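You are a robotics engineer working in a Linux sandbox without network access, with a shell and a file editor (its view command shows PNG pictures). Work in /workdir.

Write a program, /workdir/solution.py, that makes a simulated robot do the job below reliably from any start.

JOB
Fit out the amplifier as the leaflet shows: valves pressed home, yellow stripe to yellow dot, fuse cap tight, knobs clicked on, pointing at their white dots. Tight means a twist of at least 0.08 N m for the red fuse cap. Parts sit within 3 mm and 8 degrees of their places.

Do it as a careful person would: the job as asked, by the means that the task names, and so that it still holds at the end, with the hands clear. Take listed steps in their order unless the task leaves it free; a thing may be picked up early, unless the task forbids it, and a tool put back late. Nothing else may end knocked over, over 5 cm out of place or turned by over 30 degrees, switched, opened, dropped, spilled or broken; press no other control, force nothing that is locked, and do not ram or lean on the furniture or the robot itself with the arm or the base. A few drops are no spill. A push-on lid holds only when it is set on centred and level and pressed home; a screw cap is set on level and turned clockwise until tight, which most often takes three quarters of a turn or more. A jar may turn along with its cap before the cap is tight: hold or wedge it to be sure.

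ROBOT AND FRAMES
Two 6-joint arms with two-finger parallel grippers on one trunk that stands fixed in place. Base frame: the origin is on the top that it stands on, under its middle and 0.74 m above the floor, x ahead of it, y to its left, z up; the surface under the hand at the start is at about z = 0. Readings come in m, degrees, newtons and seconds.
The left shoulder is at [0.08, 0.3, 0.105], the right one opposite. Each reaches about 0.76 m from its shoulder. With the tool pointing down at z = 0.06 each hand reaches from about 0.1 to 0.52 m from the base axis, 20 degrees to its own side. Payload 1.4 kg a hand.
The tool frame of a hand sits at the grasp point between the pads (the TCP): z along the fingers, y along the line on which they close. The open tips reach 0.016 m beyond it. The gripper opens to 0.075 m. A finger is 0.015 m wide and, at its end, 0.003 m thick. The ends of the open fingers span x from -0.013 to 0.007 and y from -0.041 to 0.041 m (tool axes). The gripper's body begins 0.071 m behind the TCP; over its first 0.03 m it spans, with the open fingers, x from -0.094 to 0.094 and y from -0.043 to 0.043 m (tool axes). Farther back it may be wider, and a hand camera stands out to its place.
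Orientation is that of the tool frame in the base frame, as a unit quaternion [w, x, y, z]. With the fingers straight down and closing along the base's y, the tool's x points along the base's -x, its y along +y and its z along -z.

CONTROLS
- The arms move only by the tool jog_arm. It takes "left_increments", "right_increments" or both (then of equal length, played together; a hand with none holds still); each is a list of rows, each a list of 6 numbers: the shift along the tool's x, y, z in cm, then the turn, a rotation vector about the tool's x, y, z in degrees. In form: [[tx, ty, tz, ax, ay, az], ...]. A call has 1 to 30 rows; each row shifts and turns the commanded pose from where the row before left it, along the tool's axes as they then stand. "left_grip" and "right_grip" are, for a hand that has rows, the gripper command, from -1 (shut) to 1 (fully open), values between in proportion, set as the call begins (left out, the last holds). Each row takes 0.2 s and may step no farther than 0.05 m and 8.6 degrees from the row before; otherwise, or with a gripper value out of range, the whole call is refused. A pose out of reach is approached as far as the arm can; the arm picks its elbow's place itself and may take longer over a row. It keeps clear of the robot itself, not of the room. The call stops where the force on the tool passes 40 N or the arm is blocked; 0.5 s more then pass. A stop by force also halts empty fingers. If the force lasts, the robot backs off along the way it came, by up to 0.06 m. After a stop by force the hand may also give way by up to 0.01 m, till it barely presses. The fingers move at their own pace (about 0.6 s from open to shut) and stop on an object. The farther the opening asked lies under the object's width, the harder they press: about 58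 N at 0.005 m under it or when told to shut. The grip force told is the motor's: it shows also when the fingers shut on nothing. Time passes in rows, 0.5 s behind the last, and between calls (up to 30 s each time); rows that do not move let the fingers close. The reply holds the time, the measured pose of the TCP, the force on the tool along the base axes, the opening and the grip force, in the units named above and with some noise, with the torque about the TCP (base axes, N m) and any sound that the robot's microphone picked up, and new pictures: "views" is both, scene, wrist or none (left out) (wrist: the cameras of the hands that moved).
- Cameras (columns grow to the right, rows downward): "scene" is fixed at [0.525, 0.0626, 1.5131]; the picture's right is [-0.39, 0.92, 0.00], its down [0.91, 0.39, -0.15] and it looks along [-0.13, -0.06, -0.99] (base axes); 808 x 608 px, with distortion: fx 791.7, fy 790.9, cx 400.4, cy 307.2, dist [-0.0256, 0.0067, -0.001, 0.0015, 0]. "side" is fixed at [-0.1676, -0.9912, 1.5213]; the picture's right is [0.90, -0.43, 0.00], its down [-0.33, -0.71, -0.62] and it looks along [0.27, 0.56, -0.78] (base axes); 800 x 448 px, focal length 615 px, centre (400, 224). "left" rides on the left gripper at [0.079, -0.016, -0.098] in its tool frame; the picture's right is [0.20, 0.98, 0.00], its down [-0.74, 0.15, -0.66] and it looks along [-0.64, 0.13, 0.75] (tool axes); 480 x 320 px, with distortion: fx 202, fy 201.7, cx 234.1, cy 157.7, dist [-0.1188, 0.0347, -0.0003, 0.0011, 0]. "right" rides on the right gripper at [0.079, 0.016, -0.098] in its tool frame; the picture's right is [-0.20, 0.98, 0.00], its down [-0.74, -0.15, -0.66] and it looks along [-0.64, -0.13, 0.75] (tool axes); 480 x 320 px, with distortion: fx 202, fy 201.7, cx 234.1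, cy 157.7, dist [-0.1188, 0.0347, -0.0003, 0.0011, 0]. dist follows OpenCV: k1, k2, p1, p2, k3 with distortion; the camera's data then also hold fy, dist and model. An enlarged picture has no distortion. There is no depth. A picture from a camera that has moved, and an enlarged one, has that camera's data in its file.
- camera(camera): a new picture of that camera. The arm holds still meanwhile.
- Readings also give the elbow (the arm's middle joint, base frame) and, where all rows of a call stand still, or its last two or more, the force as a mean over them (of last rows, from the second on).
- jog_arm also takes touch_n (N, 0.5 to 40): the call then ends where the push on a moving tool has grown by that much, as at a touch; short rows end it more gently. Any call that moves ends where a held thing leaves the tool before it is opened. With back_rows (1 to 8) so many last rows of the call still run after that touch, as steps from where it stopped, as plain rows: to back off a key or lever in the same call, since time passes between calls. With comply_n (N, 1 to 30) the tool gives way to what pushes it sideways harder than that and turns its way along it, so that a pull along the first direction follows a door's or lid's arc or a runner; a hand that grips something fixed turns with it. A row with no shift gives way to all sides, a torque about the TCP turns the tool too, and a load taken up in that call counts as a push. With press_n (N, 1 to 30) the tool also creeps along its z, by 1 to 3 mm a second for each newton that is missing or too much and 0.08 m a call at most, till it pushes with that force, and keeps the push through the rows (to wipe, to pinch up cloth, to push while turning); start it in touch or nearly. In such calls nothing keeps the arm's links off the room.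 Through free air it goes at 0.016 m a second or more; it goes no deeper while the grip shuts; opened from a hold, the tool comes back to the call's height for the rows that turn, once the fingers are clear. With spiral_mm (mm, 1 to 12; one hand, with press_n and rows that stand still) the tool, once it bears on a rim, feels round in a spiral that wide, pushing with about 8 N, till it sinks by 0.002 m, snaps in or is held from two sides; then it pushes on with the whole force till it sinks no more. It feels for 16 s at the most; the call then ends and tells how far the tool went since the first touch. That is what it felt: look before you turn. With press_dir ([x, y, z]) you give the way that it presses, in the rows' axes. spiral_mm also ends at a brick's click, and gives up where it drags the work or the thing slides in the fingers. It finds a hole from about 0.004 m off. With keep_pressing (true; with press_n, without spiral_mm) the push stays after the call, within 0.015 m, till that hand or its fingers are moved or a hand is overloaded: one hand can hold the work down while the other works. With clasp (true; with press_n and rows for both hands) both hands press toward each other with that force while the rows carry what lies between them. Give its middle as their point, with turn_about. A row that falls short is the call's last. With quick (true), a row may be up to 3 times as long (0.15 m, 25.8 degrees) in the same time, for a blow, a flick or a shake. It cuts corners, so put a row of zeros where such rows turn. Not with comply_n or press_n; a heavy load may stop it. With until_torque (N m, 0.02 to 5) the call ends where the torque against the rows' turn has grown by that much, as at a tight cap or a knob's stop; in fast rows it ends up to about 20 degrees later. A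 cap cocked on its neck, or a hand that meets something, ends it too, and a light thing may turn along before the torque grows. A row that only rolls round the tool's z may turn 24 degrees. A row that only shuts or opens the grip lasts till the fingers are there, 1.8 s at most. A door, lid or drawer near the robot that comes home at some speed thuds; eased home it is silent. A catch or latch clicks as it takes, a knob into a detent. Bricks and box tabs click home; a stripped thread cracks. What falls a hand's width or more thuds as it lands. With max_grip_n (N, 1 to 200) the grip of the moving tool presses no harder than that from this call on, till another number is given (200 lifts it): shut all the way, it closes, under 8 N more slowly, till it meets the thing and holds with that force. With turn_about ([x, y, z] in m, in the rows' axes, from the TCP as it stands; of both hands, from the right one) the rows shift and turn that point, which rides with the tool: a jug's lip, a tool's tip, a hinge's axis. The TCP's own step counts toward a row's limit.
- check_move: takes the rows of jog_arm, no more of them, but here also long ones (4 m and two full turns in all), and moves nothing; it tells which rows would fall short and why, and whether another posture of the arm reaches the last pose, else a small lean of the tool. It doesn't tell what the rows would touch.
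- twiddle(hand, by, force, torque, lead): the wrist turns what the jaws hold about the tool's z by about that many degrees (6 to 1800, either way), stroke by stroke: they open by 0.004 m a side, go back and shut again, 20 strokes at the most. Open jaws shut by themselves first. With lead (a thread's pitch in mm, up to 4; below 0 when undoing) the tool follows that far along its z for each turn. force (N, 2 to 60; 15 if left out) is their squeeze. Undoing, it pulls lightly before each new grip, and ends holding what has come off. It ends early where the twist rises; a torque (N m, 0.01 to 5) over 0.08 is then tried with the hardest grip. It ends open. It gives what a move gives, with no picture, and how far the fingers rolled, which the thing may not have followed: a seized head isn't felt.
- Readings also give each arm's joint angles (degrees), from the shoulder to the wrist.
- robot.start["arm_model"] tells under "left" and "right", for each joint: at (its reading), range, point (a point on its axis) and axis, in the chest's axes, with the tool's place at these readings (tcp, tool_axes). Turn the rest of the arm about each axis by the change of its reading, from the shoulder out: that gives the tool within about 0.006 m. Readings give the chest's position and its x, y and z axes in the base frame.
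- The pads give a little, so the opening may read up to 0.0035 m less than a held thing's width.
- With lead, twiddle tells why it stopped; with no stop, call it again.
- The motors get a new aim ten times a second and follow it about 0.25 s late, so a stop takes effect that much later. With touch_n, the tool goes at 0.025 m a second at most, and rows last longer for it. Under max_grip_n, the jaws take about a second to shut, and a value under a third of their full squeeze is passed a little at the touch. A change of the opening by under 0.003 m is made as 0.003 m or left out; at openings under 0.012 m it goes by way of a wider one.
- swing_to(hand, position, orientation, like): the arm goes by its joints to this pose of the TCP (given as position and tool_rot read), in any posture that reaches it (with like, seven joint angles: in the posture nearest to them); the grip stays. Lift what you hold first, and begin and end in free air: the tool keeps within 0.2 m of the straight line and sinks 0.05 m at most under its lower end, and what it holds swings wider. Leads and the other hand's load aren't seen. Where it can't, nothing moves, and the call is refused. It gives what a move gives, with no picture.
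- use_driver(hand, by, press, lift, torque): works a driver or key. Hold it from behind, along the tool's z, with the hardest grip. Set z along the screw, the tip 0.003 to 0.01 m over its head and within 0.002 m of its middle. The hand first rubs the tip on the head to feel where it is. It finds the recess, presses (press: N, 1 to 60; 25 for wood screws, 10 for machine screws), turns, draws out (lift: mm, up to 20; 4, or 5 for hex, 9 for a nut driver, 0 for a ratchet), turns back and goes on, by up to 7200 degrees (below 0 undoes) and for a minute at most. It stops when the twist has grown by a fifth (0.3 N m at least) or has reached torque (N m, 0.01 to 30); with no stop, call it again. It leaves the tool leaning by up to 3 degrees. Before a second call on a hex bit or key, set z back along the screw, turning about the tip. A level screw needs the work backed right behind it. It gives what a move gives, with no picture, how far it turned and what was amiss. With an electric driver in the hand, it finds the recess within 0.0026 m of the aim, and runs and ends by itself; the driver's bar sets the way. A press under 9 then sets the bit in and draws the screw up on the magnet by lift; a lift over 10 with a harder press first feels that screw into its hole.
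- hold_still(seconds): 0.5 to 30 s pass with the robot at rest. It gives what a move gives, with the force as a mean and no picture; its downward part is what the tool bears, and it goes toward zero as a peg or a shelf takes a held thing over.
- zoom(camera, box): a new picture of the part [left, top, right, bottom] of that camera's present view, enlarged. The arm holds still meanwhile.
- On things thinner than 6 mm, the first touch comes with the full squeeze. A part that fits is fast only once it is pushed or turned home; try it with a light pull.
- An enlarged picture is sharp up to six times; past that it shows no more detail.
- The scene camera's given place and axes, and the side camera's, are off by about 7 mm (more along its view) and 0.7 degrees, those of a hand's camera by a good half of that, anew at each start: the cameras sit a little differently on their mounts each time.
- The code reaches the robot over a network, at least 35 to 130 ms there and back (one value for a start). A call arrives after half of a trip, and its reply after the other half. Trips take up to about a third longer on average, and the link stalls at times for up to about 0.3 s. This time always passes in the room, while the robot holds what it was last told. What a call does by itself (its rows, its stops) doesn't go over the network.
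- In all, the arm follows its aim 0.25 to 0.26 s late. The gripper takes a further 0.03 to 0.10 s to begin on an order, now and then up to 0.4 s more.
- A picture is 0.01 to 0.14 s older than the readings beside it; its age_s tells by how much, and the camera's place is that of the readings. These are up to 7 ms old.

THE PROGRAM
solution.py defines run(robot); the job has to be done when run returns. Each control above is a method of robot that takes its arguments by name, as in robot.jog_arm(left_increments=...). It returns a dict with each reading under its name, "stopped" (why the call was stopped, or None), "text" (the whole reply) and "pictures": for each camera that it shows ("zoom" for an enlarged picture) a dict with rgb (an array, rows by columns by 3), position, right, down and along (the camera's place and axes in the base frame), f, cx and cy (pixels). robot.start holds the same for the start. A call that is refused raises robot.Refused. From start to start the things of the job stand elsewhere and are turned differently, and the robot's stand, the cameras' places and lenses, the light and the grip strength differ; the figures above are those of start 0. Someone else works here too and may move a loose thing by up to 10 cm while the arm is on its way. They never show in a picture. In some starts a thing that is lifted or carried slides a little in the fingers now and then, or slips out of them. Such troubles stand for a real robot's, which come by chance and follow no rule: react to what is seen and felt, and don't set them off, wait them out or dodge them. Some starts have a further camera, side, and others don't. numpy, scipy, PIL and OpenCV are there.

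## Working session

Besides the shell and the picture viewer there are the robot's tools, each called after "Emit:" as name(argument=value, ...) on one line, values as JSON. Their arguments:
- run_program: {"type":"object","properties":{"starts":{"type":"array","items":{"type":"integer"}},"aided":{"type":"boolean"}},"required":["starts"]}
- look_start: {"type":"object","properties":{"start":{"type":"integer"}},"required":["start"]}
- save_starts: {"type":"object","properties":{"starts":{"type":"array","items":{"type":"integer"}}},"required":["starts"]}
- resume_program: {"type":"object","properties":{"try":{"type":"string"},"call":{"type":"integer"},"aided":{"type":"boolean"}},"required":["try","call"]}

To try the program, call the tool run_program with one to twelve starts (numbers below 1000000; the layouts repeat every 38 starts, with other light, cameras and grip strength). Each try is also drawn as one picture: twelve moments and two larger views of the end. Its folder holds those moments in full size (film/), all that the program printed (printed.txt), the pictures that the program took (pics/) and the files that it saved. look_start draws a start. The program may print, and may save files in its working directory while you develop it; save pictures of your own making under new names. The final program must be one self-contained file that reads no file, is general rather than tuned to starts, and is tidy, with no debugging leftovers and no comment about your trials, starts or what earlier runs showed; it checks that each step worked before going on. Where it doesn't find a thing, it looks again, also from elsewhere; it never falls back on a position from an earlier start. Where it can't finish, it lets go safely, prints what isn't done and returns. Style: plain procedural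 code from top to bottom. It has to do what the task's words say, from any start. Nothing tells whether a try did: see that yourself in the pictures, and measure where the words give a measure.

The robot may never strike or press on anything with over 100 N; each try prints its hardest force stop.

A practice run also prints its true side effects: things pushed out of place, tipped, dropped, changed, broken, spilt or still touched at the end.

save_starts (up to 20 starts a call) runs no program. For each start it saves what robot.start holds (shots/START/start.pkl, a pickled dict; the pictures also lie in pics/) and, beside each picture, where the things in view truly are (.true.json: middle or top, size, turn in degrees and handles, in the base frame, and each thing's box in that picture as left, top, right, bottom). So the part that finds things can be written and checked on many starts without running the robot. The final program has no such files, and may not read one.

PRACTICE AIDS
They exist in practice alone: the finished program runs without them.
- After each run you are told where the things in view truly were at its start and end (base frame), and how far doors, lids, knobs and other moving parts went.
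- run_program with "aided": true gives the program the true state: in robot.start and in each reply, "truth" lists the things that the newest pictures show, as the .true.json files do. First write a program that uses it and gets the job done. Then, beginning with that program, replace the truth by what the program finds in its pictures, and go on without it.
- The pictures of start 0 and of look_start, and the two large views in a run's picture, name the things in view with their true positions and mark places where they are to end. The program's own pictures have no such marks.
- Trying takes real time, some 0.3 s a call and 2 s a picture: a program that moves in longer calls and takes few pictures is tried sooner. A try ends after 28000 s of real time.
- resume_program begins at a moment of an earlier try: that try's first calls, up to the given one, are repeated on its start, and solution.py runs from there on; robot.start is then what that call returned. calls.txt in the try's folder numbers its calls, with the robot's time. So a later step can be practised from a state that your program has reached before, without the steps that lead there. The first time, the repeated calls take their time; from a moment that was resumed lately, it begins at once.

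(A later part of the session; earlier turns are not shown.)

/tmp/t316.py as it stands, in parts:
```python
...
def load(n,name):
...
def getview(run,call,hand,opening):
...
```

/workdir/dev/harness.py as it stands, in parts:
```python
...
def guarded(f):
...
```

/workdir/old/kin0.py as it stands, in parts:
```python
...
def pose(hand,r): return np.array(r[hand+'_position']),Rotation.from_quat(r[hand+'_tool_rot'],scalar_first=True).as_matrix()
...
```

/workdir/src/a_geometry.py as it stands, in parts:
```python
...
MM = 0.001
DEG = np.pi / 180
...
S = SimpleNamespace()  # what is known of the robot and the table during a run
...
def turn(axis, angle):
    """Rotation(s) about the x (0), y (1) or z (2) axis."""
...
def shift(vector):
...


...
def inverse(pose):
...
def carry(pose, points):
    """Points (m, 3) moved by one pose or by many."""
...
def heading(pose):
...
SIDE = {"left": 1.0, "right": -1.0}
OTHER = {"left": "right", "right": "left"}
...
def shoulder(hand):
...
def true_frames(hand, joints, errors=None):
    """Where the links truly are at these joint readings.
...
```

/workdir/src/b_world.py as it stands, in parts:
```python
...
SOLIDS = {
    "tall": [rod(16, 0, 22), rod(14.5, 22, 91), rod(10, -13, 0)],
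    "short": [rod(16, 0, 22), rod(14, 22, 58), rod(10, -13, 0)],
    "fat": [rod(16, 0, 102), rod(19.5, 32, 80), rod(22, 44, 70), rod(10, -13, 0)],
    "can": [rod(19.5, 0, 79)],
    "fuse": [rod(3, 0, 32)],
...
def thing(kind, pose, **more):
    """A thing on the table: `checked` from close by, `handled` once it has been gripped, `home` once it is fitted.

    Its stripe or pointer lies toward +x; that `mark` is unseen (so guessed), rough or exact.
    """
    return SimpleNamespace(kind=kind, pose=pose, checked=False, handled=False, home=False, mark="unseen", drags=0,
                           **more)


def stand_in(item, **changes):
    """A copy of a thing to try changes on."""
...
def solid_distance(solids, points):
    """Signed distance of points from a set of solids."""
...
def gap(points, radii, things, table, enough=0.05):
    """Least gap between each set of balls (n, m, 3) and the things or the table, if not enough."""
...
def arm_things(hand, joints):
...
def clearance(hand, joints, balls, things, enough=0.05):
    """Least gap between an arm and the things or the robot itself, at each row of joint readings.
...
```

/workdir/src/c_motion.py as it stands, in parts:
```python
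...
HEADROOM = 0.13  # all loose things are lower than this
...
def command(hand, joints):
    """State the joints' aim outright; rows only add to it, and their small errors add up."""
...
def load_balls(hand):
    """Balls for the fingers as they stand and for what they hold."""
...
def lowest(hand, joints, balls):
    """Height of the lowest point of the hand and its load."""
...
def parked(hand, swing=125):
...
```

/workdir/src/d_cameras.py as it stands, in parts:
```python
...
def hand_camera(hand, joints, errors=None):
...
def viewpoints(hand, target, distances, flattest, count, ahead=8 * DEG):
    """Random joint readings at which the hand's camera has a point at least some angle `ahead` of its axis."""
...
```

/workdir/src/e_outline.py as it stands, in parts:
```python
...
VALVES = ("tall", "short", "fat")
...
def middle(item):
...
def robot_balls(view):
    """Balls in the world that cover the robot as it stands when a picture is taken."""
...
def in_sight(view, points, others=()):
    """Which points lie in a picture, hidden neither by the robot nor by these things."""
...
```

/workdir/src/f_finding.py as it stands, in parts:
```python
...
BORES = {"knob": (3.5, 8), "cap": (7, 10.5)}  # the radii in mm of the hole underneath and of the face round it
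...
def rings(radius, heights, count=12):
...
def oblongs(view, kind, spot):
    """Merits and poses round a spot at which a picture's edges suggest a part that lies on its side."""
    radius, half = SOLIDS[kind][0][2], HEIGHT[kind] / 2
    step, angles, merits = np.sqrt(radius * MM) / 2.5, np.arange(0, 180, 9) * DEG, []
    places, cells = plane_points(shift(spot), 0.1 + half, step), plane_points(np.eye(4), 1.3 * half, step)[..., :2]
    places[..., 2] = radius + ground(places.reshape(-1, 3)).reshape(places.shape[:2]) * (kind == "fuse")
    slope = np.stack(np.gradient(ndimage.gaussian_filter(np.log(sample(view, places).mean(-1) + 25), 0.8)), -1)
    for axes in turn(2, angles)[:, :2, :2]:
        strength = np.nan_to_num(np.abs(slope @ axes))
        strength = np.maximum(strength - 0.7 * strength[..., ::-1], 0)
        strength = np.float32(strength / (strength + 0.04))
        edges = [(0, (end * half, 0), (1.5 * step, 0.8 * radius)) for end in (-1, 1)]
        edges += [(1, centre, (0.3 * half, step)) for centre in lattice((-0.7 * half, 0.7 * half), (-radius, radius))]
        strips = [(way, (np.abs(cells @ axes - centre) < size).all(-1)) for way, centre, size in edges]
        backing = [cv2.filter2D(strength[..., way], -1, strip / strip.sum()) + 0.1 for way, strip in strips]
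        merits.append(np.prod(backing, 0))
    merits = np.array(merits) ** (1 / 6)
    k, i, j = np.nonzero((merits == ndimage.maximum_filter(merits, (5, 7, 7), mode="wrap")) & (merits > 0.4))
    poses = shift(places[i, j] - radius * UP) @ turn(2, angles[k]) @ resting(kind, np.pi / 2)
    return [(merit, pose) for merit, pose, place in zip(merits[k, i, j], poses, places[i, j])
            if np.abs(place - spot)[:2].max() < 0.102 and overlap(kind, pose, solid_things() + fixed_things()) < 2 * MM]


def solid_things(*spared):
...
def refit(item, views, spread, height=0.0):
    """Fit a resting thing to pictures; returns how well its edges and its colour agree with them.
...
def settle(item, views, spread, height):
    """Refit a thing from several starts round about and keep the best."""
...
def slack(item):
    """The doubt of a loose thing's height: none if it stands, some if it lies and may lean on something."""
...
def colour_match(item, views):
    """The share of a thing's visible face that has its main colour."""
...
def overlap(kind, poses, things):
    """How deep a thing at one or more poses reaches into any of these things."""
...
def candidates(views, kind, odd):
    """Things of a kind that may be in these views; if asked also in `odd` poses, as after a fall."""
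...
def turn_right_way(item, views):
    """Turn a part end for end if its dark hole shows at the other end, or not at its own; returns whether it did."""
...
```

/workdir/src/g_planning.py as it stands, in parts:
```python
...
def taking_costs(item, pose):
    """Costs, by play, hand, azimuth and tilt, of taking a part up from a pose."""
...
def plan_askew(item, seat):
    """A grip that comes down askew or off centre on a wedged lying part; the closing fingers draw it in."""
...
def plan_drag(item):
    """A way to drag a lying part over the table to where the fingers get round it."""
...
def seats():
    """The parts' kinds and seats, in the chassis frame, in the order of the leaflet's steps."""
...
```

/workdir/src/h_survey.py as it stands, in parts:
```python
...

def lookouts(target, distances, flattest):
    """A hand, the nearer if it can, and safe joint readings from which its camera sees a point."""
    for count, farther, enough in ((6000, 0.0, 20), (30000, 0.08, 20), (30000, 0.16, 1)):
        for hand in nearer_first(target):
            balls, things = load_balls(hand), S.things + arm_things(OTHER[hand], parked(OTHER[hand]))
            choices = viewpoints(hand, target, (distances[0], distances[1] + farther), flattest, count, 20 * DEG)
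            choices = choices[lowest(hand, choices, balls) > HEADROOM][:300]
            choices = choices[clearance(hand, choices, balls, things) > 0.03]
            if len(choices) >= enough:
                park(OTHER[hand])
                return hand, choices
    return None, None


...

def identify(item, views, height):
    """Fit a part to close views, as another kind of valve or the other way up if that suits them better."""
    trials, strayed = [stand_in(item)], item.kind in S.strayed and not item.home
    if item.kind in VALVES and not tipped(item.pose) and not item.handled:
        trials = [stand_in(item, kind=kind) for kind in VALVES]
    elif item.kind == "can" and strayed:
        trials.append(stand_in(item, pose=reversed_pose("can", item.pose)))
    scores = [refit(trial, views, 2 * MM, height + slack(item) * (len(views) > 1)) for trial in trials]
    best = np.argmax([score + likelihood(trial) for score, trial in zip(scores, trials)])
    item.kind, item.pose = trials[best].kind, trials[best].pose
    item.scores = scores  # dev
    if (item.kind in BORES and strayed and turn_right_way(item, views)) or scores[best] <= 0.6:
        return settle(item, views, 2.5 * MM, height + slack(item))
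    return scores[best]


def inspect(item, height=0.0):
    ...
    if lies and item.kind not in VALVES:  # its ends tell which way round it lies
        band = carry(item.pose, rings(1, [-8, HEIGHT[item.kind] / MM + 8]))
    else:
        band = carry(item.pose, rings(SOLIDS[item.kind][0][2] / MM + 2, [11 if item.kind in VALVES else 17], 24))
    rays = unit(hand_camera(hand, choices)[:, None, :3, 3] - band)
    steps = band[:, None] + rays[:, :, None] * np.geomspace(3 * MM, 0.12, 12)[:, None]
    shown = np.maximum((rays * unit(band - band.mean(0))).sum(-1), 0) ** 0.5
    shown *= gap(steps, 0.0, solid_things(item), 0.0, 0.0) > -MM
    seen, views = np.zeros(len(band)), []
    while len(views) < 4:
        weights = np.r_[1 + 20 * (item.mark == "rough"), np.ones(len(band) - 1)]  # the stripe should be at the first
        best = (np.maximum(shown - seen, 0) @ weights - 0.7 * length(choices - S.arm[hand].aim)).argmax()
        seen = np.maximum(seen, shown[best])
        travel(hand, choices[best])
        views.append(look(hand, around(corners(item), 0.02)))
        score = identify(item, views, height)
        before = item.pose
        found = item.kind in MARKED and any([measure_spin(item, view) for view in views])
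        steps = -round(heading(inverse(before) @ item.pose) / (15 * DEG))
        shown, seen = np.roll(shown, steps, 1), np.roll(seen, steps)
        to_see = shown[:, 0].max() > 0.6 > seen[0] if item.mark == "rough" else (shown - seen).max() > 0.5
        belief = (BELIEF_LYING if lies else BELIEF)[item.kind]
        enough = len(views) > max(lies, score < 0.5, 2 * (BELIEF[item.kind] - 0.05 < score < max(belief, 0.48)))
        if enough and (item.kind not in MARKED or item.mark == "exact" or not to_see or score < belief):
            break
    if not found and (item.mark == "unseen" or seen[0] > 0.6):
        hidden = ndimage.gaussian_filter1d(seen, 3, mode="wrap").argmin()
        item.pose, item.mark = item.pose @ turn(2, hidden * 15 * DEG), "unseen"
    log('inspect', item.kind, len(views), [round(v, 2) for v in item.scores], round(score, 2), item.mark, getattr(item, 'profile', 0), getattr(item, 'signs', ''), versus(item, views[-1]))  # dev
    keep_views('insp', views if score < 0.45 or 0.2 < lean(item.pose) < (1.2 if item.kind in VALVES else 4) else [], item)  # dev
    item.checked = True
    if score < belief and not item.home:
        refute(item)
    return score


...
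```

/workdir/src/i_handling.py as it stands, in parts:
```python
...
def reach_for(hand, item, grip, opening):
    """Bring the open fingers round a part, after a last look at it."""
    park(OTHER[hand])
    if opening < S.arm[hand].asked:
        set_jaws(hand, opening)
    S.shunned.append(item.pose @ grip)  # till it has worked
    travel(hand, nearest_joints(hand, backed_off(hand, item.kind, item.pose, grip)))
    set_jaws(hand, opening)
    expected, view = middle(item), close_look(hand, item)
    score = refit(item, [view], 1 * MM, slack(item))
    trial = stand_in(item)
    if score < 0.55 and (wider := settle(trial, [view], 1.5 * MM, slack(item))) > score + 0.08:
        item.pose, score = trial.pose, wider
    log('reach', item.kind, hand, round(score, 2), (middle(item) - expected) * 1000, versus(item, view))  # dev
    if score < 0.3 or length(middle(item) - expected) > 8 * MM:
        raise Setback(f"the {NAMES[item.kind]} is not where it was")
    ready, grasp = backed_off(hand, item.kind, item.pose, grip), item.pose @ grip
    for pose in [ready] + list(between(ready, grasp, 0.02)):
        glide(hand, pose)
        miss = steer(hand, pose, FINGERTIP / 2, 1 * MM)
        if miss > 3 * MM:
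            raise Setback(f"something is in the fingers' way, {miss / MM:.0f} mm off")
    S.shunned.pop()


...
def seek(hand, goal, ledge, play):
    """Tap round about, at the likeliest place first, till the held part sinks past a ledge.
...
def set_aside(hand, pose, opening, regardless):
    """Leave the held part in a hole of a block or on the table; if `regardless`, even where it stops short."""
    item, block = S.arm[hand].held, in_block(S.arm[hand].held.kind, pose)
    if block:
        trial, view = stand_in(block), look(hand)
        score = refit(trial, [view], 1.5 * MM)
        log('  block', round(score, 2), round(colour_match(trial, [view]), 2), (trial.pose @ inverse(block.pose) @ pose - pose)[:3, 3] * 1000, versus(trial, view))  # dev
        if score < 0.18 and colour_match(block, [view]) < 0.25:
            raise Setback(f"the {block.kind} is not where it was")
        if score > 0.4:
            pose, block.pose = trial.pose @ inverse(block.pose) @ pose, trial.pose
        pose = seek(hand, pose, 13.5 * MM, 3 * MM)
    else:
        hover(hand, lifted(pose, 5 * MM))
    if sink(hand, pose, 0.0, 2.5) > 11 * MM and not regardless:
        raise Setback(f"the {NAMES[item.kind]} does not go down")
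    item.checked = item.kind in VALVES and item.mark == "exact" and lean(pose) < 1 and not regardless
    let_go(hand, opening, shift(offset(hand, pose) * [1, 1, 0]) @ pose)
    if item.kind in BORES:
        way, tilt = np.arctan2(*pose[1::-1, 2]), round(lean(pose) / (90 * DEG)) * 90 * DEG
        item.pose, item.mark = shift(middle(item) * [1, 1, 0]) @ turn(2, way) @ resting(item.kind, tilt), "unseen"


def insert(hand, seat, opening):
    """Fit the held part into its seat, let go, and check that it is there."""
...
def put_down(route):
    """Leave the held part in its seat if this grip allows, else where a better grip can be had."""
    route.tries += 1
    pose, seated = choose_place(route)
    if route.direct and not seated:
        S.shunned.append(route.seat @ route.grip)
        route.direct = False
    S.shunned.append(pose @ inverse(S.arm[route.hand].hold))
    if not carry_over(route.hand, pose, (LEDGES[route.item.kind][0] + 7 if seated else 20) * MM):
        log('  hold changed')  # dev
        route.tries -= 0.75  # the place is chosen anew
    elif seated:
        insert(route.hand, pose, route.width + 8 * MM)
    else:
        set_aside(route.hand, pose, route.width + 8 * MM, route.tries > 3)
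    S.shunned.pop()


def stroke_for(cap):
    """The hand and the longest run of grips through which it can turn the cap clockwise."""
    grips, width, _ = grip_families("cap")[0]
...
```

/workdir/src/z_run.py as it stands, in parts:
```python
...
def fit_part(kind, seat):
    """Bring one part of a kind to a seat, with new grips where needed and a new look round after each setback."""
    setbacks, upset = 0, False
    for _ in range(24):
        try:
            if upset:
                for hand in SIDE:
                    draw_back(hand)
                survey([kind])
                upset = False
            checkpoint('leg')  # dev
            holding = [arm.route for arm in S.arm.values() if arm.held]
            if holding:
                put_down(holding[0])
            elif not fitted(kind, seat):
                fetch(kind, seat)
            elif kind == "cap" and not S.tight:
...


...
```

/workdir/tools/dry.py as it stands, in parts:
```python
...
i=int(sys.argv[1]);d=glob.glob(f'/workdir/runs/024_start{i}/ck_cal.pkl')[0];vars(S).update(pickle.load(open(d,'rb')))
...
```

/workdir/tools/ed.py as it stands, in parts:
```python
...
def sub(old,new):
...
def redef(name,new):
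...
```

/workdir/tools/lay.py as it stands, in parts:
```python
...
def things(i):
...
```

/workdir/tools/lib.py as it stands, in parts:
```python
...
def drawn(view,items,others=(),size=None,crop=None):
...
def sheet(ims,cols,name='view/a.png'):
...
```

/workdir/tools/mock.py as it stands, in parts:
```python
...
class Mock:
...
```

```bash
cd /workdir; export OMP_NUM_THREADS=1 OPENBLAS_NUM_THREADS=1; cat > /tmp/tped.py <<'E'
exec(open('/workdir/tools/replay.py').read().split("if __name__")[0])
sys.path.insert(0,'/workdir/tools');from lay import things as truth
fs=sorted(glob.glob('runs/*/ck_cal.pkl'))+sorted(glob.glob('data/rp_*cal.pkl'));R=[]
for f in fs:
    n=int(re.findall(r'start(\d+)',f)[0]);d=pickle.load(open(f,'rb'))
    if not isinstance(d,dict): d=vars(d) if hasattr(d,'__dict__') else d[0]
    if int(re.findall(r'(\d+)_start',f)[0])<20: continue
    m=n if os.path.exists('shots/%d'%n) else None
    if m is None: print('no shots',f);continue
    t=[t for t in truth(m) if 'chassis' in t['name']][0]
    T=shift([*t['centre'][:2],0])@turn(2,t['yaw']*DEG);C=d['chassis'].pose
    W=C@inverse(T)   # base -> my frame
    row=[]
    for h in SIDE:
        true=carry(W,shoulder(h))-shoulder(h);row+= [*(d['arm'][h].errors[2,:2]-true[:2])*1000]
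    R.append(row);print(f[-26:],'yaw %.2f'%(heading(W)/DEG),'true',(carry(W,shoulder('left'))-shoulder('left'))[:2]*1000,'own est - true',np.array(row))
R=np.array(R);print(R.mean(0),R.std(0),((R[:,:2]+R[:,2:])/2).mean(0),((R[:,:2]+R[:,2:])/2).std(0))
E
python3 /tmp/tped.py 2>&1 | tail -30
```

```text
uns/024_start38/ck_cal.pkl yaw 0.53 true [-2.29  9.5 ] own est - true [  2.2   -1.03 -22.46   0.34]
uns/024_start39/ck_cal.pkl yaw -0.56 true [-16.72   8.83] own est - true [ 3.96 -3.8  -1.37 -3.67]
no shots runs/024_start40/ck_cal.pkl
no shots runs/024_start41/ck_cal.pkl
no shots runs/024_start42/ck_cal.pkl
no shots runs/024_start43/ck_cal.pkl
no shots runs/024_start44/ck_cal.pkl
no shots runs/024_start45/ck_cal.pkl
no shots runs/024_start46/ck_cal.pkl
no shots runs/024_start47/ck_cal.pkl
no shots runs/024_start48/ck_cal.pkl
no shots runs/024_start49/ck_cal.pkl
ta/rp_052_start273_cal.pkl yaw 0.11 true [ 6.   10.24] own est - true [ 23.11   3.49 -11.38  -0.08]
ta/rp_052_start279_cal.pkl yaw -0.24 true [ 5.41 -0.05] own est - true [-0.23 -1.44 17.34  2.61]
ta/rp_054_start314_cal.pkl yaw 0.02 true [ 22.99 -12.69] own est - true [15.27  1.93  3.61  1.88]
ta/rp_054_start316_cal.pkl yaw -0.57 true [-6.98  1.7 ] own est - true [-10.55   2.4   12.1    2.61]
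ta/rp_054_start317_cal.pkl yaw 0.16 true [-24.87   9.72] own est - true [ 1.41 -2.04 16.67  3.94]
ta/rp_054_start319_cal.pkl yaw 0.10 true [-11.02  13.69] own est - true [ 1.83 -0.92  7.42  1.33]
[ 4.62 -0.18  2.74  1.12] [ 9.57  2.34 13.08  2.18] [3.68 0.47] [6.08 1.82]
```

```bash
cd /workdir; export OMP_NUM_THREADS=1 OPENBLAS_NUM_THREADS=1; grep -n "^def carry" -A6 src/a_geometry.py; cat tools/ed.py; cat > /tmp/e1.py <<'E'
exec(open('/workdir/tools/ed.py').read())
sub('src/h_survey.py','''def lookouts(target, distances, flattest):''','''def sight_gap(hand, joints, target):
    """How far the line of sight from a hand's camera to a point passes from its own upper arm."""
    steps = target + (hand_camera(hand, joints)[:, None, :3, 3] - target) * np.linspace(0.1, 0.9, 12)[:, None]
    return solid_distance(SOLIDS["upper arm"], carry(inverse(true_frames(hand, joints)[1]), steps)).min(-1)


def lookouts(target, distances, flattest):''')
sub('src/h_survey.py','''                park(OTHER[hand])
                return hand, choices
''','''                park(OTHER[hand])
                gaps = sight_gap(hand, choices, target)
                return hand, choices[gaps >= min(0.05, np.percentile(gaps, 80))]
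''')
E
python3 /tmp/e1.py; cat > /tmp/t314.py <<'E'
exec(open('/tmp/t316.py').read().split("if __name__=='__main__':\n    load")[0])
load(314,'rp_054_start314.pkl');run='054_start314'
S.things=[t for t in S.things if t.kind in ('chassis','leaflet','large block','small block')];S.ghosts=[]
for h in SIDE: S.arm[h].joints=S.arm[h].aim=parked(h)
v=getview(run,823,'left',.03);v.robot=v.robot[:5]*[1,1,1,0]
rb=robot_balls
import copy
fx=fixed_things;fixed_things=lambda:[]
c=candidates([v],'short',True);r=[(settle(it,[v],2*MM,slack(it)),it) for it in c[:12]];r.sort(key=lambda e:-e[0]);best=r[0][1]
fixed_things=fx
print([(round(s,2),middle(it)*100,it.pose[:3,2]) for s,it in r[:2]],'overlap',overlap('short',best.pose,fixed_things())*1000)
pickle.dump(best,open('/tmp/best314.pkl','wb'))
S.things.append(best)
park=lambda *a:None
def vis(hand,q):
    for h in SIDE: S.arm[h].joints=parked(h)
    w=SimpleNamespace(camera=hand,joints=q,pose=hand_camera(hand,q),f=202,centre=np.array([240,160]),size=np.array([480,320]));w.robot=robot_balls(w)
    return in_sight(w,carry(best.pose,rings(14,[2,20,40,55]))).mean()
for hand in SIDE:
  for cnt,far in ((6000,0),(30000,.08)):
    ch=viewpoints(hand,middle(best),(.2,.32+far),65*DEG,cnt,20*DEG);balls=load_balls(hand);ch=ch[lowest(hand,ch,balls)>HEADROOM][:300];
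    ch=ch[clearance(hand,ch,balls,S.things+arm_things(OTHER[hand],parked(OTHER[hand])))>.03] if len(ch) else ch
    if len(ch):
        g=sight_gap(hand,ch,middle(best));V=np.array([vis(hand,q) for q in ch]);o=np.argsort(-g);print(hand,len(ch),'gap',np.percentile(g,[0,50,80,100])*1000,'vis by gap',[V[k].mean().round(2) for k in np.array_split(o,5)],V.max())
t0=time.time();print('taking',taking_costs(best,best.pose).min((0,2,3)))
a=plan_askew(best,np.eye(4));d=plan_drag(best);print('askew',a and (a.cost,a.hand),'drag',d and (d.cost,d.hand,d.move),time.time()-t0)
fixed_things=lambda:[thing(t.kind,shift([-.0095,-.002,0])@t.pose) for t in fx()]
print('true pedestal: taking',taking_costs(best,best.pose).min((0,2,3)),overlap('short',best.pose,fixed_things())*1000)
a=plan_askew(best,np.eye(4));d=plan_drag(best);print('askew',a and (a.cost,a.hand),'drag',d and (d.cost,d.hand,d.move),time.time()-t0)
E
python3 /tmp/t314.py 2>&1 | tail -30
```

```text
60:def carry(pose, points):
61-    """Points (m, 3) moved by one pose or by many."""
62-    points = np.asarray(points, float)
63-    moved = np.atleast_2d(points) @ np.swapaxes(pose[..., :3, :3], -1, -2) + pose[..., None, :3, 3]
64-    return moved[..., 0, :] if points.ndim == 1 else moved
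65-
66-
import glob
def sub(old,new):
    hits=[f for f in glob.glob('/workdir/src/[a-z]_*.py') if old in open(f).read()]
    assert len(hits)==1 and open(hits[0]).read().count(old)==1,(hits,old[:80])
    s=open(hits[0]).read();open(hits[0],'w').write(s.replace(old,new))
def redef(name,new):
    import re
    for f in glob.glob('/workdir/src/[a-z]_*.py'):
        s=open(f).read();m=re.search(r'^def %s\(.*?(?=^\S|\Z)'%name,s,re.S|re.M) if ('def %s('%name) in s else None
        if m:
            m=re.compile(r'^def %s\(.*?\n(?=\n\n\S|\Z)'%name,re.S|re.M).search(s)
            open(f,'w').write(s[:m.start()]+(new.strip('\n')+'\n' if new else '')+s[m.end()+(0 if new else 2):]);return
    raise KeyError(name)
[(np.float64(0.49), array([12.87, 31.96,  1.79]), array([ 0.25, -0.94, -0.23])), (np.float64(0.48), array([12.83, 32.03,  1.66]), array([ 0.24, -0.95, -0.2 ]))] overlap 4.497341774865863
Traceback (most recent call last):
  File "/tmp/t314.py", line 24, in <module>
    g=sight_gap(hand,ch,middle(best));V=np.array([vis(hand,q) for q in ch]);o=np.argsort(-g);print(hand,len(ch),'gap',np.percentile(g,[0,50,80,100])*1000,'vis by gap',[V[k].mean().round(2) for k in np.array_split(o,5)],V.max())
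      ^^^^^^^^^
NameError: name 'sight_gap' is not defined
Traceback (most recent call last):
  File "/tmp/e1.py", line 2, in <module>
    sub('src/h_survey.py','''def lookouts(target, distances, flattest):''','''def sight_gap(hand, joints, target):
    ~~~^^^^^^^^^^^^^^^^^^^^^^^^^^^^^^^^^^^^^^^^^^^^^^^^^^^^^^^^^^^^^^^^^^^^^^^^^^^^^^^^^^^^^^^^^^^^^^^^^^^^^^^^^^^
        """How far the line of sight from a hand's camera to a point passes from its own upper arm."""
        ^^^^^^^^^^^^^^^^^^^^^^^^^^^^^^^^^^^^^^^^^^^^^^^^^^^^^^^^^^^^^^^^^^^^^^^^^^^^^^^^^^^^^^^^^^^^^^
    ...<3 lines>...
    
    
    def lookouts(target, distances, flattest):''')
    ^^^^^^^^^^^^^^^^^^^^^^^^^^^^^^^^^^^^^^^^^^^^^^
TypeError: sub() takes 2 positional arguments but 3 were given
```

```bash
cd /workdir; export OMP_NUM_THREADS=1 OPENBLAS_NUM_THREADS=1; sed -i "s#sub('src/h_survey.py',#sub(#" /tmp/e1.py; python3 /tmp/e1.py; cat >> /tmp/t314.py <<'E'
ims=[]
for c in (823,825,897,914,935,797):
    v=getview(run,c,'left',.03);v.robot=v.robot[:5]*[1,1,1,0];ims.append(drawn(v,[best],size=(480,320)))
sheet(ims,3)
sys.path.insert(0,'/workdir/tools');from lay import things as truth
print([(t['name'],t['centre']) for t in truth(314) if 'short' in t['name'] or 'chassis' in t['name']],S.chassis.pose[:3,3].tolist())
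E
python3 /tmp/t314.py 2>&1 | tail -30
```

```text
[(np.float64(0.49), array([12.87, 31.96,  1.79]), array([ 0.25, -0.94, -0.23])), (np.float64(0.48), array([12.83, 32.03,  1.66]), array([ 0.24, -0.95, -0.2 ]))] overlap 4.497341774865863
right 13 gap [221.68 290.2  363.4  408.58] vis by gap [np.float64(0.72), np.float64(0.01), np.float64(0.13), np.float64(0.08), np.float64(0.17)] 0.75
right 65 gap [194.59 277.92 315.65 381.4 ] vis by gap [np.float64(0.3), np.float64(0.35), np.float64(0.25), np.float64(0.2), np.float64(0.33)] 0.7083333333333334
taking [inf inf]
askew (np.float64(inf), 'left') drag None 2.3106679916381836
true pedestal: taking [inf inf] -3.2462251008839473
askew (np.float64(inf), 'left') drag None 4.6554014682769775
[('amplifier chassis', [0.349, 0.066, 0.052]), ('short valve', [0.125, 0.311, 0.016]), ('short valve', [0.449, -0.147, 0.041])] [0.3720515274311486, 0.05338732918191178, 0.0]
```

View /workdir/view/a.png

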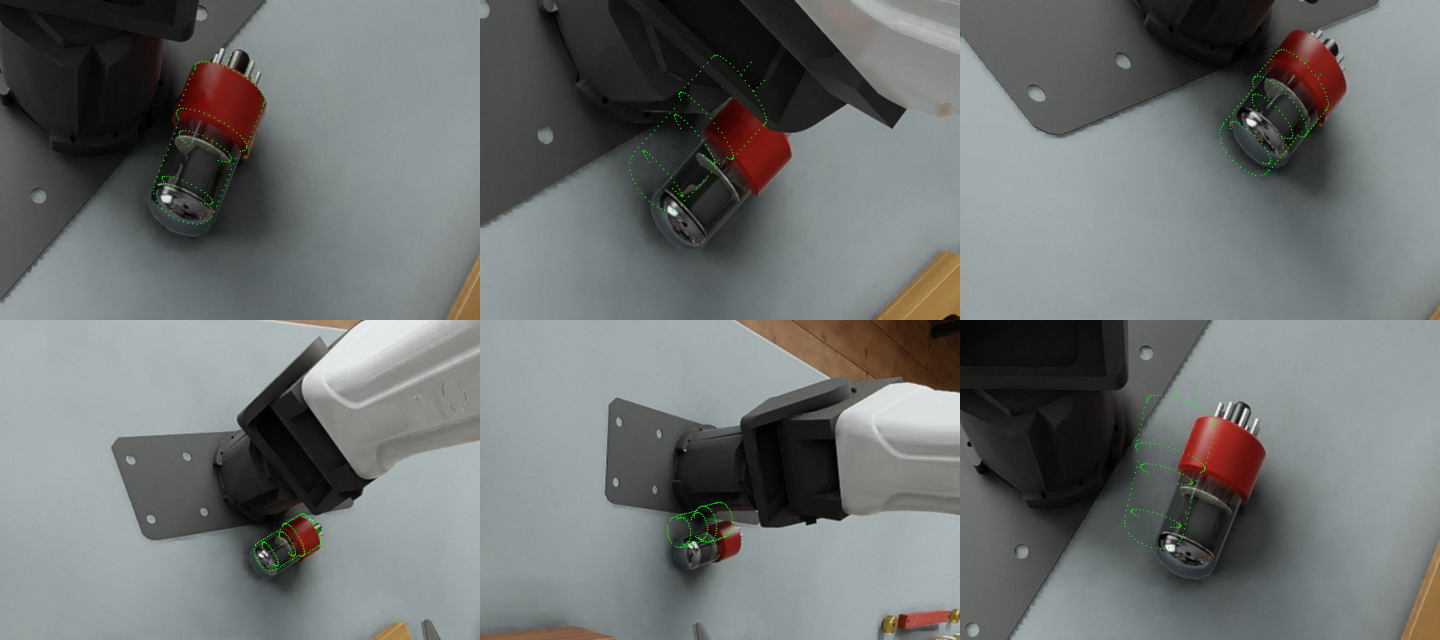

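```bash
cd /workdir; export OMP_NUM_THREADS=1 OPENBLAS_NUM_THREADS=1; cat > /tmp/e2.py <<'E'
exec(open('/workdir/tools/ed.py').read())
redef('sight_gap','''def sight_gap(hand, joints, target):
    """How far the line of sight from a hand's camera to a point passes from the other arm, when that is parked."""
    steps = target + (hand_camera(hand, joints)[:, None, :3, 3] - target) * np.linspace(0.1, 0.9, 17)[:, None]
    return gap(steps, 0.0, arm_things(OTHER[hand], parked(OTHER[hand])), -1.0)
''')
E
python3 /tmp/e2.py; sed -i "s/getview(run,823,'left'/getview(run,823,'right'/; s/getview(run,c,'left'/getview(run,c,'right'/" /tmp/t314.py; cat >> /tmp/t314.py <<'E'
fixed_things=fx
S.arm['left'].joints=parked('left')
vs=[getview(run,c,'right',.03) for c in (823,825,827)]
for n in (1,2,3):
    it=stand_in(best);print(n,refit(it,vs[:n],2*MM,slack(it)),colour_match(it,vs[:n]),middle(it)*100,[in_sight(v,carry(best.pose,rings(14,[2,20,40,55]))).mean() for v in vs[:n]])
E
python3 /tmp/t314.py 2>&1 | tail -30
```

```text
[(np.float64(0.69), array([14.41, 28.77,  1.61]), array([ 0.32, -0.94, -0.1 ])), (np.float64(0.68), array([14.34, 28.77,  1.6 ]), array([ 0.29, -0.95, -0.11]))] overlap -0.45306689443025927
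right 10 gap [34.53 42.48 46.88 50.  ] vis by gap [np.float64(0.69), np.float64(0.7), np.float64(0.51), np.float64(0.65), np.float64(0.42)] 0.7916666666666666
right 94 gap [29.1 50.  50.  50. ] vis by gap [np.float64(0.82), np.float64(0.79), np.float64(0.79), np.float64(0.69), np.float64(0.57)] 0.9166666666666666
taking [inf inf]
askew (np.float64(inf), 'left') drag (np.float64(10.107672092867055), 'left', array([ 0.08, -0.02,  0.  ])) 4.443250894546509
true pedestal: taking [inf inf] -10.0
askew (np.float64(inf), 'left') drag (np.float64(10.666001976052875), 'left', array([0.07, 0.01, 0.  ])) 9.636400938034058
[('amplifier chassis', [0.349, 0.066, 0.052]), ('short valve', [0.125, 0.311, 0.016]), ('short valve', [0.449, -0.147, 0.041])] [0.3720515274311486, 0.05338732918191178, 0.0]
1 0.6665651067689851 0.9077540310946378 [14.42 28.74  1.64] [np.float64(0.7916666666666666)]
2 0.4092157903737608 0.8716112219769022 [14.36 28.85  1.45] [np.float64(0.7916666666666666), np.float64(0.4166666666666667)]
3 0.335544217016499 0.8508135207155918 [14.31 28.81  1.49] [np.float64(0.7916666666666666), np.float64(0.4166666666666667), np.float64(0.4166666666666667)]
```

View /workdir/view/a.png

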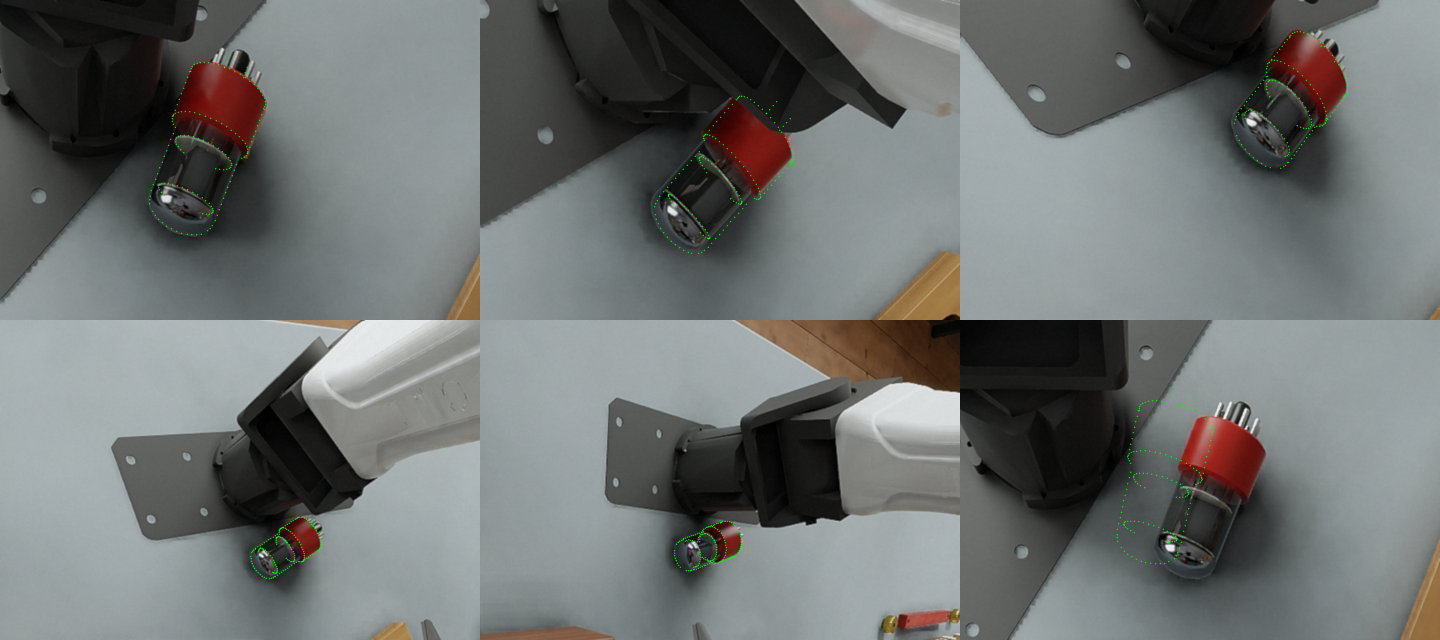

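```bash
cd /workdir; export OMP_NUM_THREADS=1 OPENBLAS_NUM_THREADS=1
cat > /tmp/e3.py <<'E'
exec(open('/workdir/tools/ed.py').read())
sub("np.percentile(gaps, 80))]","np.percentile(gaps, 70))]")
# inspect: one convincing view is enough
sub("    seen, views = np.zeros(len(band)), []\n","    seen, views, convinced = np.zeros(len(band)), [], item.home\n")
sub("        score = identify(item, views, height)\n        before = item.pose\n",
    "        score = identify(item, views, height)\n        before, convinced = item.pose, convinced or score > 0.58  # a later view may be half hidden\n")
sub("    if score < belief and not item.home:\n","    if score < belief and not convinced:\n")
# fuse
sub("    if (item.kind in BORES and strayed and turn_right_way(item, views)) or scores[best] <= 0.6:\n",
    "    if (item.kind in BORES and strayed and turn_right_way(item, views)) or doubtful(item, scores[best], 0.6):\n")
sub("def identify(item, views, height):",'''def doubtful(item, score, needed):
    """Whether a better fit should be sought close by; the rim of its hole may pass for the end of the fuse."""
    return score < needed or item.kind == "fuse"


def identify(item, views, height):''')
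sub("    if score < 0.55 and (wider := settle(trial, [view], 1.5 * MM, slack(item))) > score + 0.08:",
    "    if doubtful(item, score, 0.55) and (wider := settle(trial, [view], 1.5 * MM, slack(item))) > score + 0.06:")
sub("        pose = seek(hand, pose, 13.5 * MM, 3 * MM)","        pose = seek(hand, pose, 13.5 * MM, (3 if item.kind in VALVES else 1.5) * MM)")
sub('''    return [(merit, pose) for merit, pose, place in zip(merits[k, i, j], poses, places[i, j])
            if np.abs(place - spot)[:2].max() < 0.102 and overlap(kind, pose, solid_things() + fixed_things()) < 2 * MM]''',
'''    things = (S.things if kind == "fuse" else solid_things()) + fixed_things()  # a fuse is too thin to map as clutter
    return [(merit, pose) for merit, pose, place in zip(merits[k, i, j], poses, places[i, j])
            if np.abs(place - spot)[:2].max() < 0.102 and overlap(kind, pose, things) < 2 * MM]''')
# no going round in circles
sub('''mark="unseen", drags=0,
                           **more)''','''mark="unseen",
                           drags=0, rests=0, **more)''')
sub('''        set_aside(route.hand, pose, route.width + 8 * MM, route.tries > 3)
    S.shunned.pop()
''','''        set_aside(route.hand, pose, route.width + 8 * MM, route.tries > 3)
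        route.item.rests += 1
        if route.item.rests > 1:  # the same grip and place again would lead round in a circle
            S.shunned.append(S.shunned[-1])
    S.shunned.pop()
''')
sub("    for _ in range(24):\n","    for _ in range(32):\n")
E
python3 /tmp/e3.py; cat /tmp/t319.py | head -50; cat tools/dry.py | head -60
```

```text
src=open('/workdir/tools/replay.py').read().split("if __name__")[0];exec(src)
vars(S).update(pickle.load(open('/workdir/data/rp_054_start319.pkl','rb')))
pics={c:p for c,t,p in run_pics('054_start319')}
for h in SIDE:S.arm[h].joints=S.arm[h].aim=parked(h)
T=[i for i in S.things if i.kind=='tall'];st=[S.chassis.pose@s for k,s in seats()]
T[0].pose=st[0];T[0].home=True;it=min(T[1:],key=lambda i:i.pose[0,3])
hole=holes()[0] if length(holes()[0][:3,3]-[.39,-.06,0])<.06 else holes()[-1]
it.handled=True
ims=[]
for c in (220,259,297,334,366,402):
    v=as_view('right',picture(pics[c]));it.pose=hole;it.mark='unseen';s=settle(it,[v],2.5*MM,0);measure_spin(it,v)
    print(c,round(s,2),it.mark,(it.pose-hole)[:3,3]*1000,'heading',round(heading(it.pose)/DEG),it.profile)
for c in (225,242,244,265,281,283):
    v=as_view('right',picture(pics[c]));P=tool_at('right',v.joints);print(c,'tool',P[:3,3]*100,'z',P[:3,2],'joints',v.joints/DEG)
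v=as_view('right',picture(pics[259]));it.pose=hole;settle(it,[v],2.5*MM,0);measure_spin(it,v)
pickle.dump({k:v for k,v in vars(S).items() if k!='robot'},open('/tmp/s319.pkl','wb'))
seat=st[1];print('seat',seat[:3,3])
taking=taking_costs(it,it.pose);print('taking min',taking.min((0,2,3)))
for choice in range(3):
    a=prospects(it,seat,choice);tot=taking+np.minimum(a.sure,60)
    print(choice,'sites',len(a.sites),'seating min by hand',a.seating.min((1,2)),'n finite',np.isfinite(a.seating).sum((1,2)),'total',tot.min((0,2,3)))
    for k,s in enumerate(a.sites[:8]): print('    ',s[:3,3]*100,np.round(a.remaining[k][::3],1))
r=plan(it,seat);print(r.hand,r.cost,r.direct,(it.pose@r.grip)[:3,2],carry(r.grip,7*MM*UP))
# dry run of work() on the kinematic mock with vision stubbed:  dry.py start
import sys
exec(open('/workdir/tools/lib.py').read());exec(open('/workdir/tools/mock.py').read());exec(open('/workdir/tools/surv.py').read())
i=int(sys.argv[1]);d=glob.glob(f'/workdir/runs/024_start{i}/ck_cal.pkl')[0];vars(S).update(pickle.load(open(d,'rb')))
S.things=pickle.load(open(f'/workdir/data/things{i}.pkl','rb'));S.chassis=S.things[0];S.clicked=False;S.shunned=[];S.ghosts=[];S.calls=0;S.truth=None
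S.tight=False;S.strayed=set();S.last_seen=np.zeros(3)
for it in S.things:it.home=it.checked=it.handled=False;it.drags=0;it.mark="unseen";it.true=np.random.uniform(0,7)
os.makedirs('/tmp/dry',exist_ok=True);os.chdir('/tmp/dry');exec(open('/workdir/dev/harness.py').read());checkpoint=lambda n:0
for a in S.arm.values():a.aim=a.joints;a.refuge=None
m=Mock(S.reply);S.robot=Counted(m);t0=time.time()
fit_outline=lambda it,*a:(it.pose,.9+.01*(it.kind==getattr(it,'stands_for',it).kind));colour_match=lambda *a:1.
def measure_spin(it,v):
    sq=1 if it.kind=='knob' else (it.pose@turn(2,it.true))[:3,0]@unit(v.pose[:3,3]-carry(it.pose@turn(2,it.true),[.016,0,.011]));it.profile=round(sq,2)
    if sq>.28 or (sq>.05 and it.mark=='unseen'):it.pose=it.pose@turn(2,it.true);it.true=0;it.mark='exact' if sq>.28 else 'rough'
    return sq>.05
inspect0=inspect
def inspect(it,*a):
    b=it.pose@turn(2,it.true);inspect0(it,*a);it.true=heading(inverse(it.pose)@b)
shut0=shut;refute=lambda it:0
def shut(hand,kind,width):  # kind = item
    try:shut0(hand,kind,width)
    except Setback:S.shunned=[]
    m.w[hand]=S.arm[hand].opening=width
tap0=tap
def tap(hand,pose,depth,force,first=()):
    tap0(hand,pose,depth,force,first)
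    if sys._getframe(1).f_code.co_name=='feel_height':send(hand,[aim_for(hand,lifted(pose,-.001))])
twist0=twist;tw=[0]
def twist(hand,poses):
    tw[0]+=10*len(poses);return twist0(hand,poses)+[0,.3*(tw[0]>1080)]
guarded(work);print('robot time',round(m.t),'calls',m.n,'cpu',round(time.time()-t0))
```

```bash
cd /workdir; export OMP_NUM_THREADS=1 OPENBLAS_NUM_THREADS=1; cat > /tmp/e4.py <<'E'
exec(open('/workdir/tools/ed.py').read())
sub('''        if route.item.rests > 1:  # the same grip and place again would lead round in a circle
            S.shunned.append(S.shunned[-1])
''','''        if route.item.rests > 1:  # this place stays shunned, as it may lead round in a circle
            return
''')
E
python3 /tmp/e4.py; sed -i 's/it.drags=0;/it.drags=it.rests=0;/' tools/dry.py; cat > /tmp/d319.py <<'E'
import sys
exec(open('/workdir/tools/lib.py').read());exec(open('/workdir/tools/mock.py').read())
src=open('/workdir/tools/dry.py').read();stubs=src[src.index('fit_outline=lambda'):src.index('guarded(work)')]
exec(stubs);log=lambda *a:None;report=lambda *a:print('   report',*a)
start=int(sys.argv[2])
for ang in map(float,sys.argv[3:]):
    vars(S).update(pickle.load(open('/tmp/s319.pkl','rb')))
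    for it in S.things: it.rests=start;it.true=0
    m=Mock(pickle.load(open('/workdir/shots/319/start.pkl','rb')));S.robot=m;S.shunned=[]
    for h in SIDE: S.arm[h].refuge=None;command(h,parked(h));S.arm[h].held=None
    it=[i for i in S.things if i.kind=='tall' and i.handled][0];it.pose=shift(it.pose[:3,3]);it.true=ang*DEG;it.mark='unseen';it.checked=False
    S.things=[i for i in S.things if i.kind!='tall' or i is it or i.home]
    seat=S.chassis.pose@seats()[1][1];t0=time.time();legs=[]
    pu=globals().setdefault('pu0',pick_up)
    def pick_up(r):
        legs.append((r.hand[0],round(heading(r.item.pose@turn(2,r.item.true))/DEG),r.item.mark[0]))
        if len(legs)>int(sys.argv[1]): raise KeyboardInterrupt
        b=r.item.pose@turn(2,r.item.true);pu(r)
    try: fit_part('tall',seat);res='ok'
    except KeyboardInterrupt: res='LOOP'
    except Setback as e: res=str(e)
    print(ang,res,legs,round(time.time()-t0),flush=True)
E
(timeout 280 python3 /tmp/d319.py 6 -99 55 70 40 > /tmp/o1.txt 2>&1 &  timeout 280 python3 /tmp/d319.py 6 0 55 70 40 > /tmp/o2.txt 2>&1; wait); tail -12 /tmp/o1.txt /tmp/o2.txt 2>/dev/null || (tail -n 12 /tmp/o1.txt; tail -n 12 /tmp/o2.txt)
```

```text
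    survey([kind])
    ~~~~~~^^^^^^^^
  File "/workdir/src/h_survey.py", line 161, in survey
    view = overview()
  File "/workdir/src/h_survey.py", line 155, in overview
    inspect_new()
    ~~~~~~~~~~~^^
  File "/workdir/src/h_survey.py", line 135, in inspect_new
    inspect(item)
    ~~~~~~~^^^^^^
  File "<string>", line 8, in inspect
AttributeError: 'types.SimpleNamespace' object has no attribute 'true'
    survey([kind])
    ~~~~~~^^^^^^^^
  File "/workdir/src/h_survey.py", line 161, in survey
    view = overview()
  File "/workdir/src/h_survey.py", line 155, in overview
    inspect_new()
    ~~~~~~~~~~~^^
  File "/workdir/src/h_survey.py", line 135, in inspect_new
    inspect(item)
    ~~~~~~~^^^^^^
  File "<string>", line 8, in inspect
AttributeError: 'types.SimpleNamespace' object has no attribute 'true'
```

```bash
cd /workdir; head -n 8 /tmp/o1.txt | cut -c1-200; cat tools/mock.py
```

```text
   report a pose is out of the left arm's reach; looking again
Traceback (most recent call last):
  File "/tmp/d319.py", line 19, in <module>
    try: fit_part('tall',seat);res='ok'
         ~~~~~~~~^^^^^^^^^^^^^
  File "/workdir/src/z_run.py", line 75, in fit_part
    survey([kind])
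    ~~~~~~^^^^^^^^
# kinematic stand-in for the robot: follows rows exactly, returns a stored picture
class Mock:
    class Refused(Exception): pass
    def __init__(self,start):
        self.start=start;self.T={h:read_pose(start,h) for h in SIDE};self.w={h:.075 for h in SIDE};self.t=0;self.n=0
    def reply(self):
        r={'stopped':None,'t':self.t,'text':''};self.n+=1
        for h,T in self.T.items():
            r.update({h+'_position':T[:3,3].tolist(),h+'_tool_rot':Rotation.from_matrix(T[:3,:3]).as_quat(scalar_first=True).tolist(),h+'_grip_width':self.w[h],h+'_force':[0,0,0],h+'_torque':[0,0,0],h+'_grasp_force':0,h+'_joint angles':[0]*7})
        return r
    def jog_arm(self,**k):
        for h in SIDE:
            rows=k.get(h+'_increments',[]);assert len(rows)<=30
            for r in rows:
                r=np.array(r);assert length(r[:3])<=5 and length(r[3:])<=8.6,r
                self.T[h]=self.T[h]@from_vector(r*np.repeat([.01,DEG],3));self.t+=.2
            if h+'_grip' in k:self.w[h]=(k[h+'_grip']+1)*.0375
        self.t+=.6;return self.reply()
    def swing_to(self,**k):return self.reply()
    def zoom(self,camera,box):
        assert 0<=box[0]<box[2]<=808 and 0<=box[1]<box[3]<=608,box
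        P=S.scene_pose if camera=='scene' else self.T[camera]@S.arm[camera].mount
        return {'pictures':{'zoom':dict(rgb=np.random.randint(0,255,(320,480,3),np.uint8),f=300,cx=240,cy=160,position=P[:3,3],right=P[:3,0],down=P[:3,1],along=P[:3,2])}}
```

```bash
cd /workdir; export OMP_NUM_THREADS=1 OPENBLAS_NUM_THREADS=1; sed -i 's/except Setback:S.shunned=\[\]/except Setback:S.shunned.pop()/' tools/dry.py; sed -i 's/S.arm\[h\].refuge=None;command(h,parked(h));/S.arm[h].refuge=None;m.T[h]=link_frames(h,parked(h))[6];command(h,parked(h));/' /tmp/d319.py; (timeout 400 python3 /tmp/d319.py 6 -99 55 75 35 > /tmp/o1.txt 2>&1 &  timeout 400 python3 /tmp/d319.py 6 0 55 75 35 > /tmp/o2.txt 2>&1; wait); tail -n 12 /tmp/o1.txt; echo; tail -n 12 /tmp/o2.txt
```

```text
55.0 ok [('l', 55, 'u'), ('l', 60, 'e')] 8
75.0 ok [('l', 75, 'r')] 4
35.0 ok [('l', 35, 'u')] 3

55.0 ok [('l', 55, 'u'), ('l', 60, 'e')] 9
75.0 ok [('l', 75, 'r')] 4
35.0 ok [('l', 35, 'u')] 3
```

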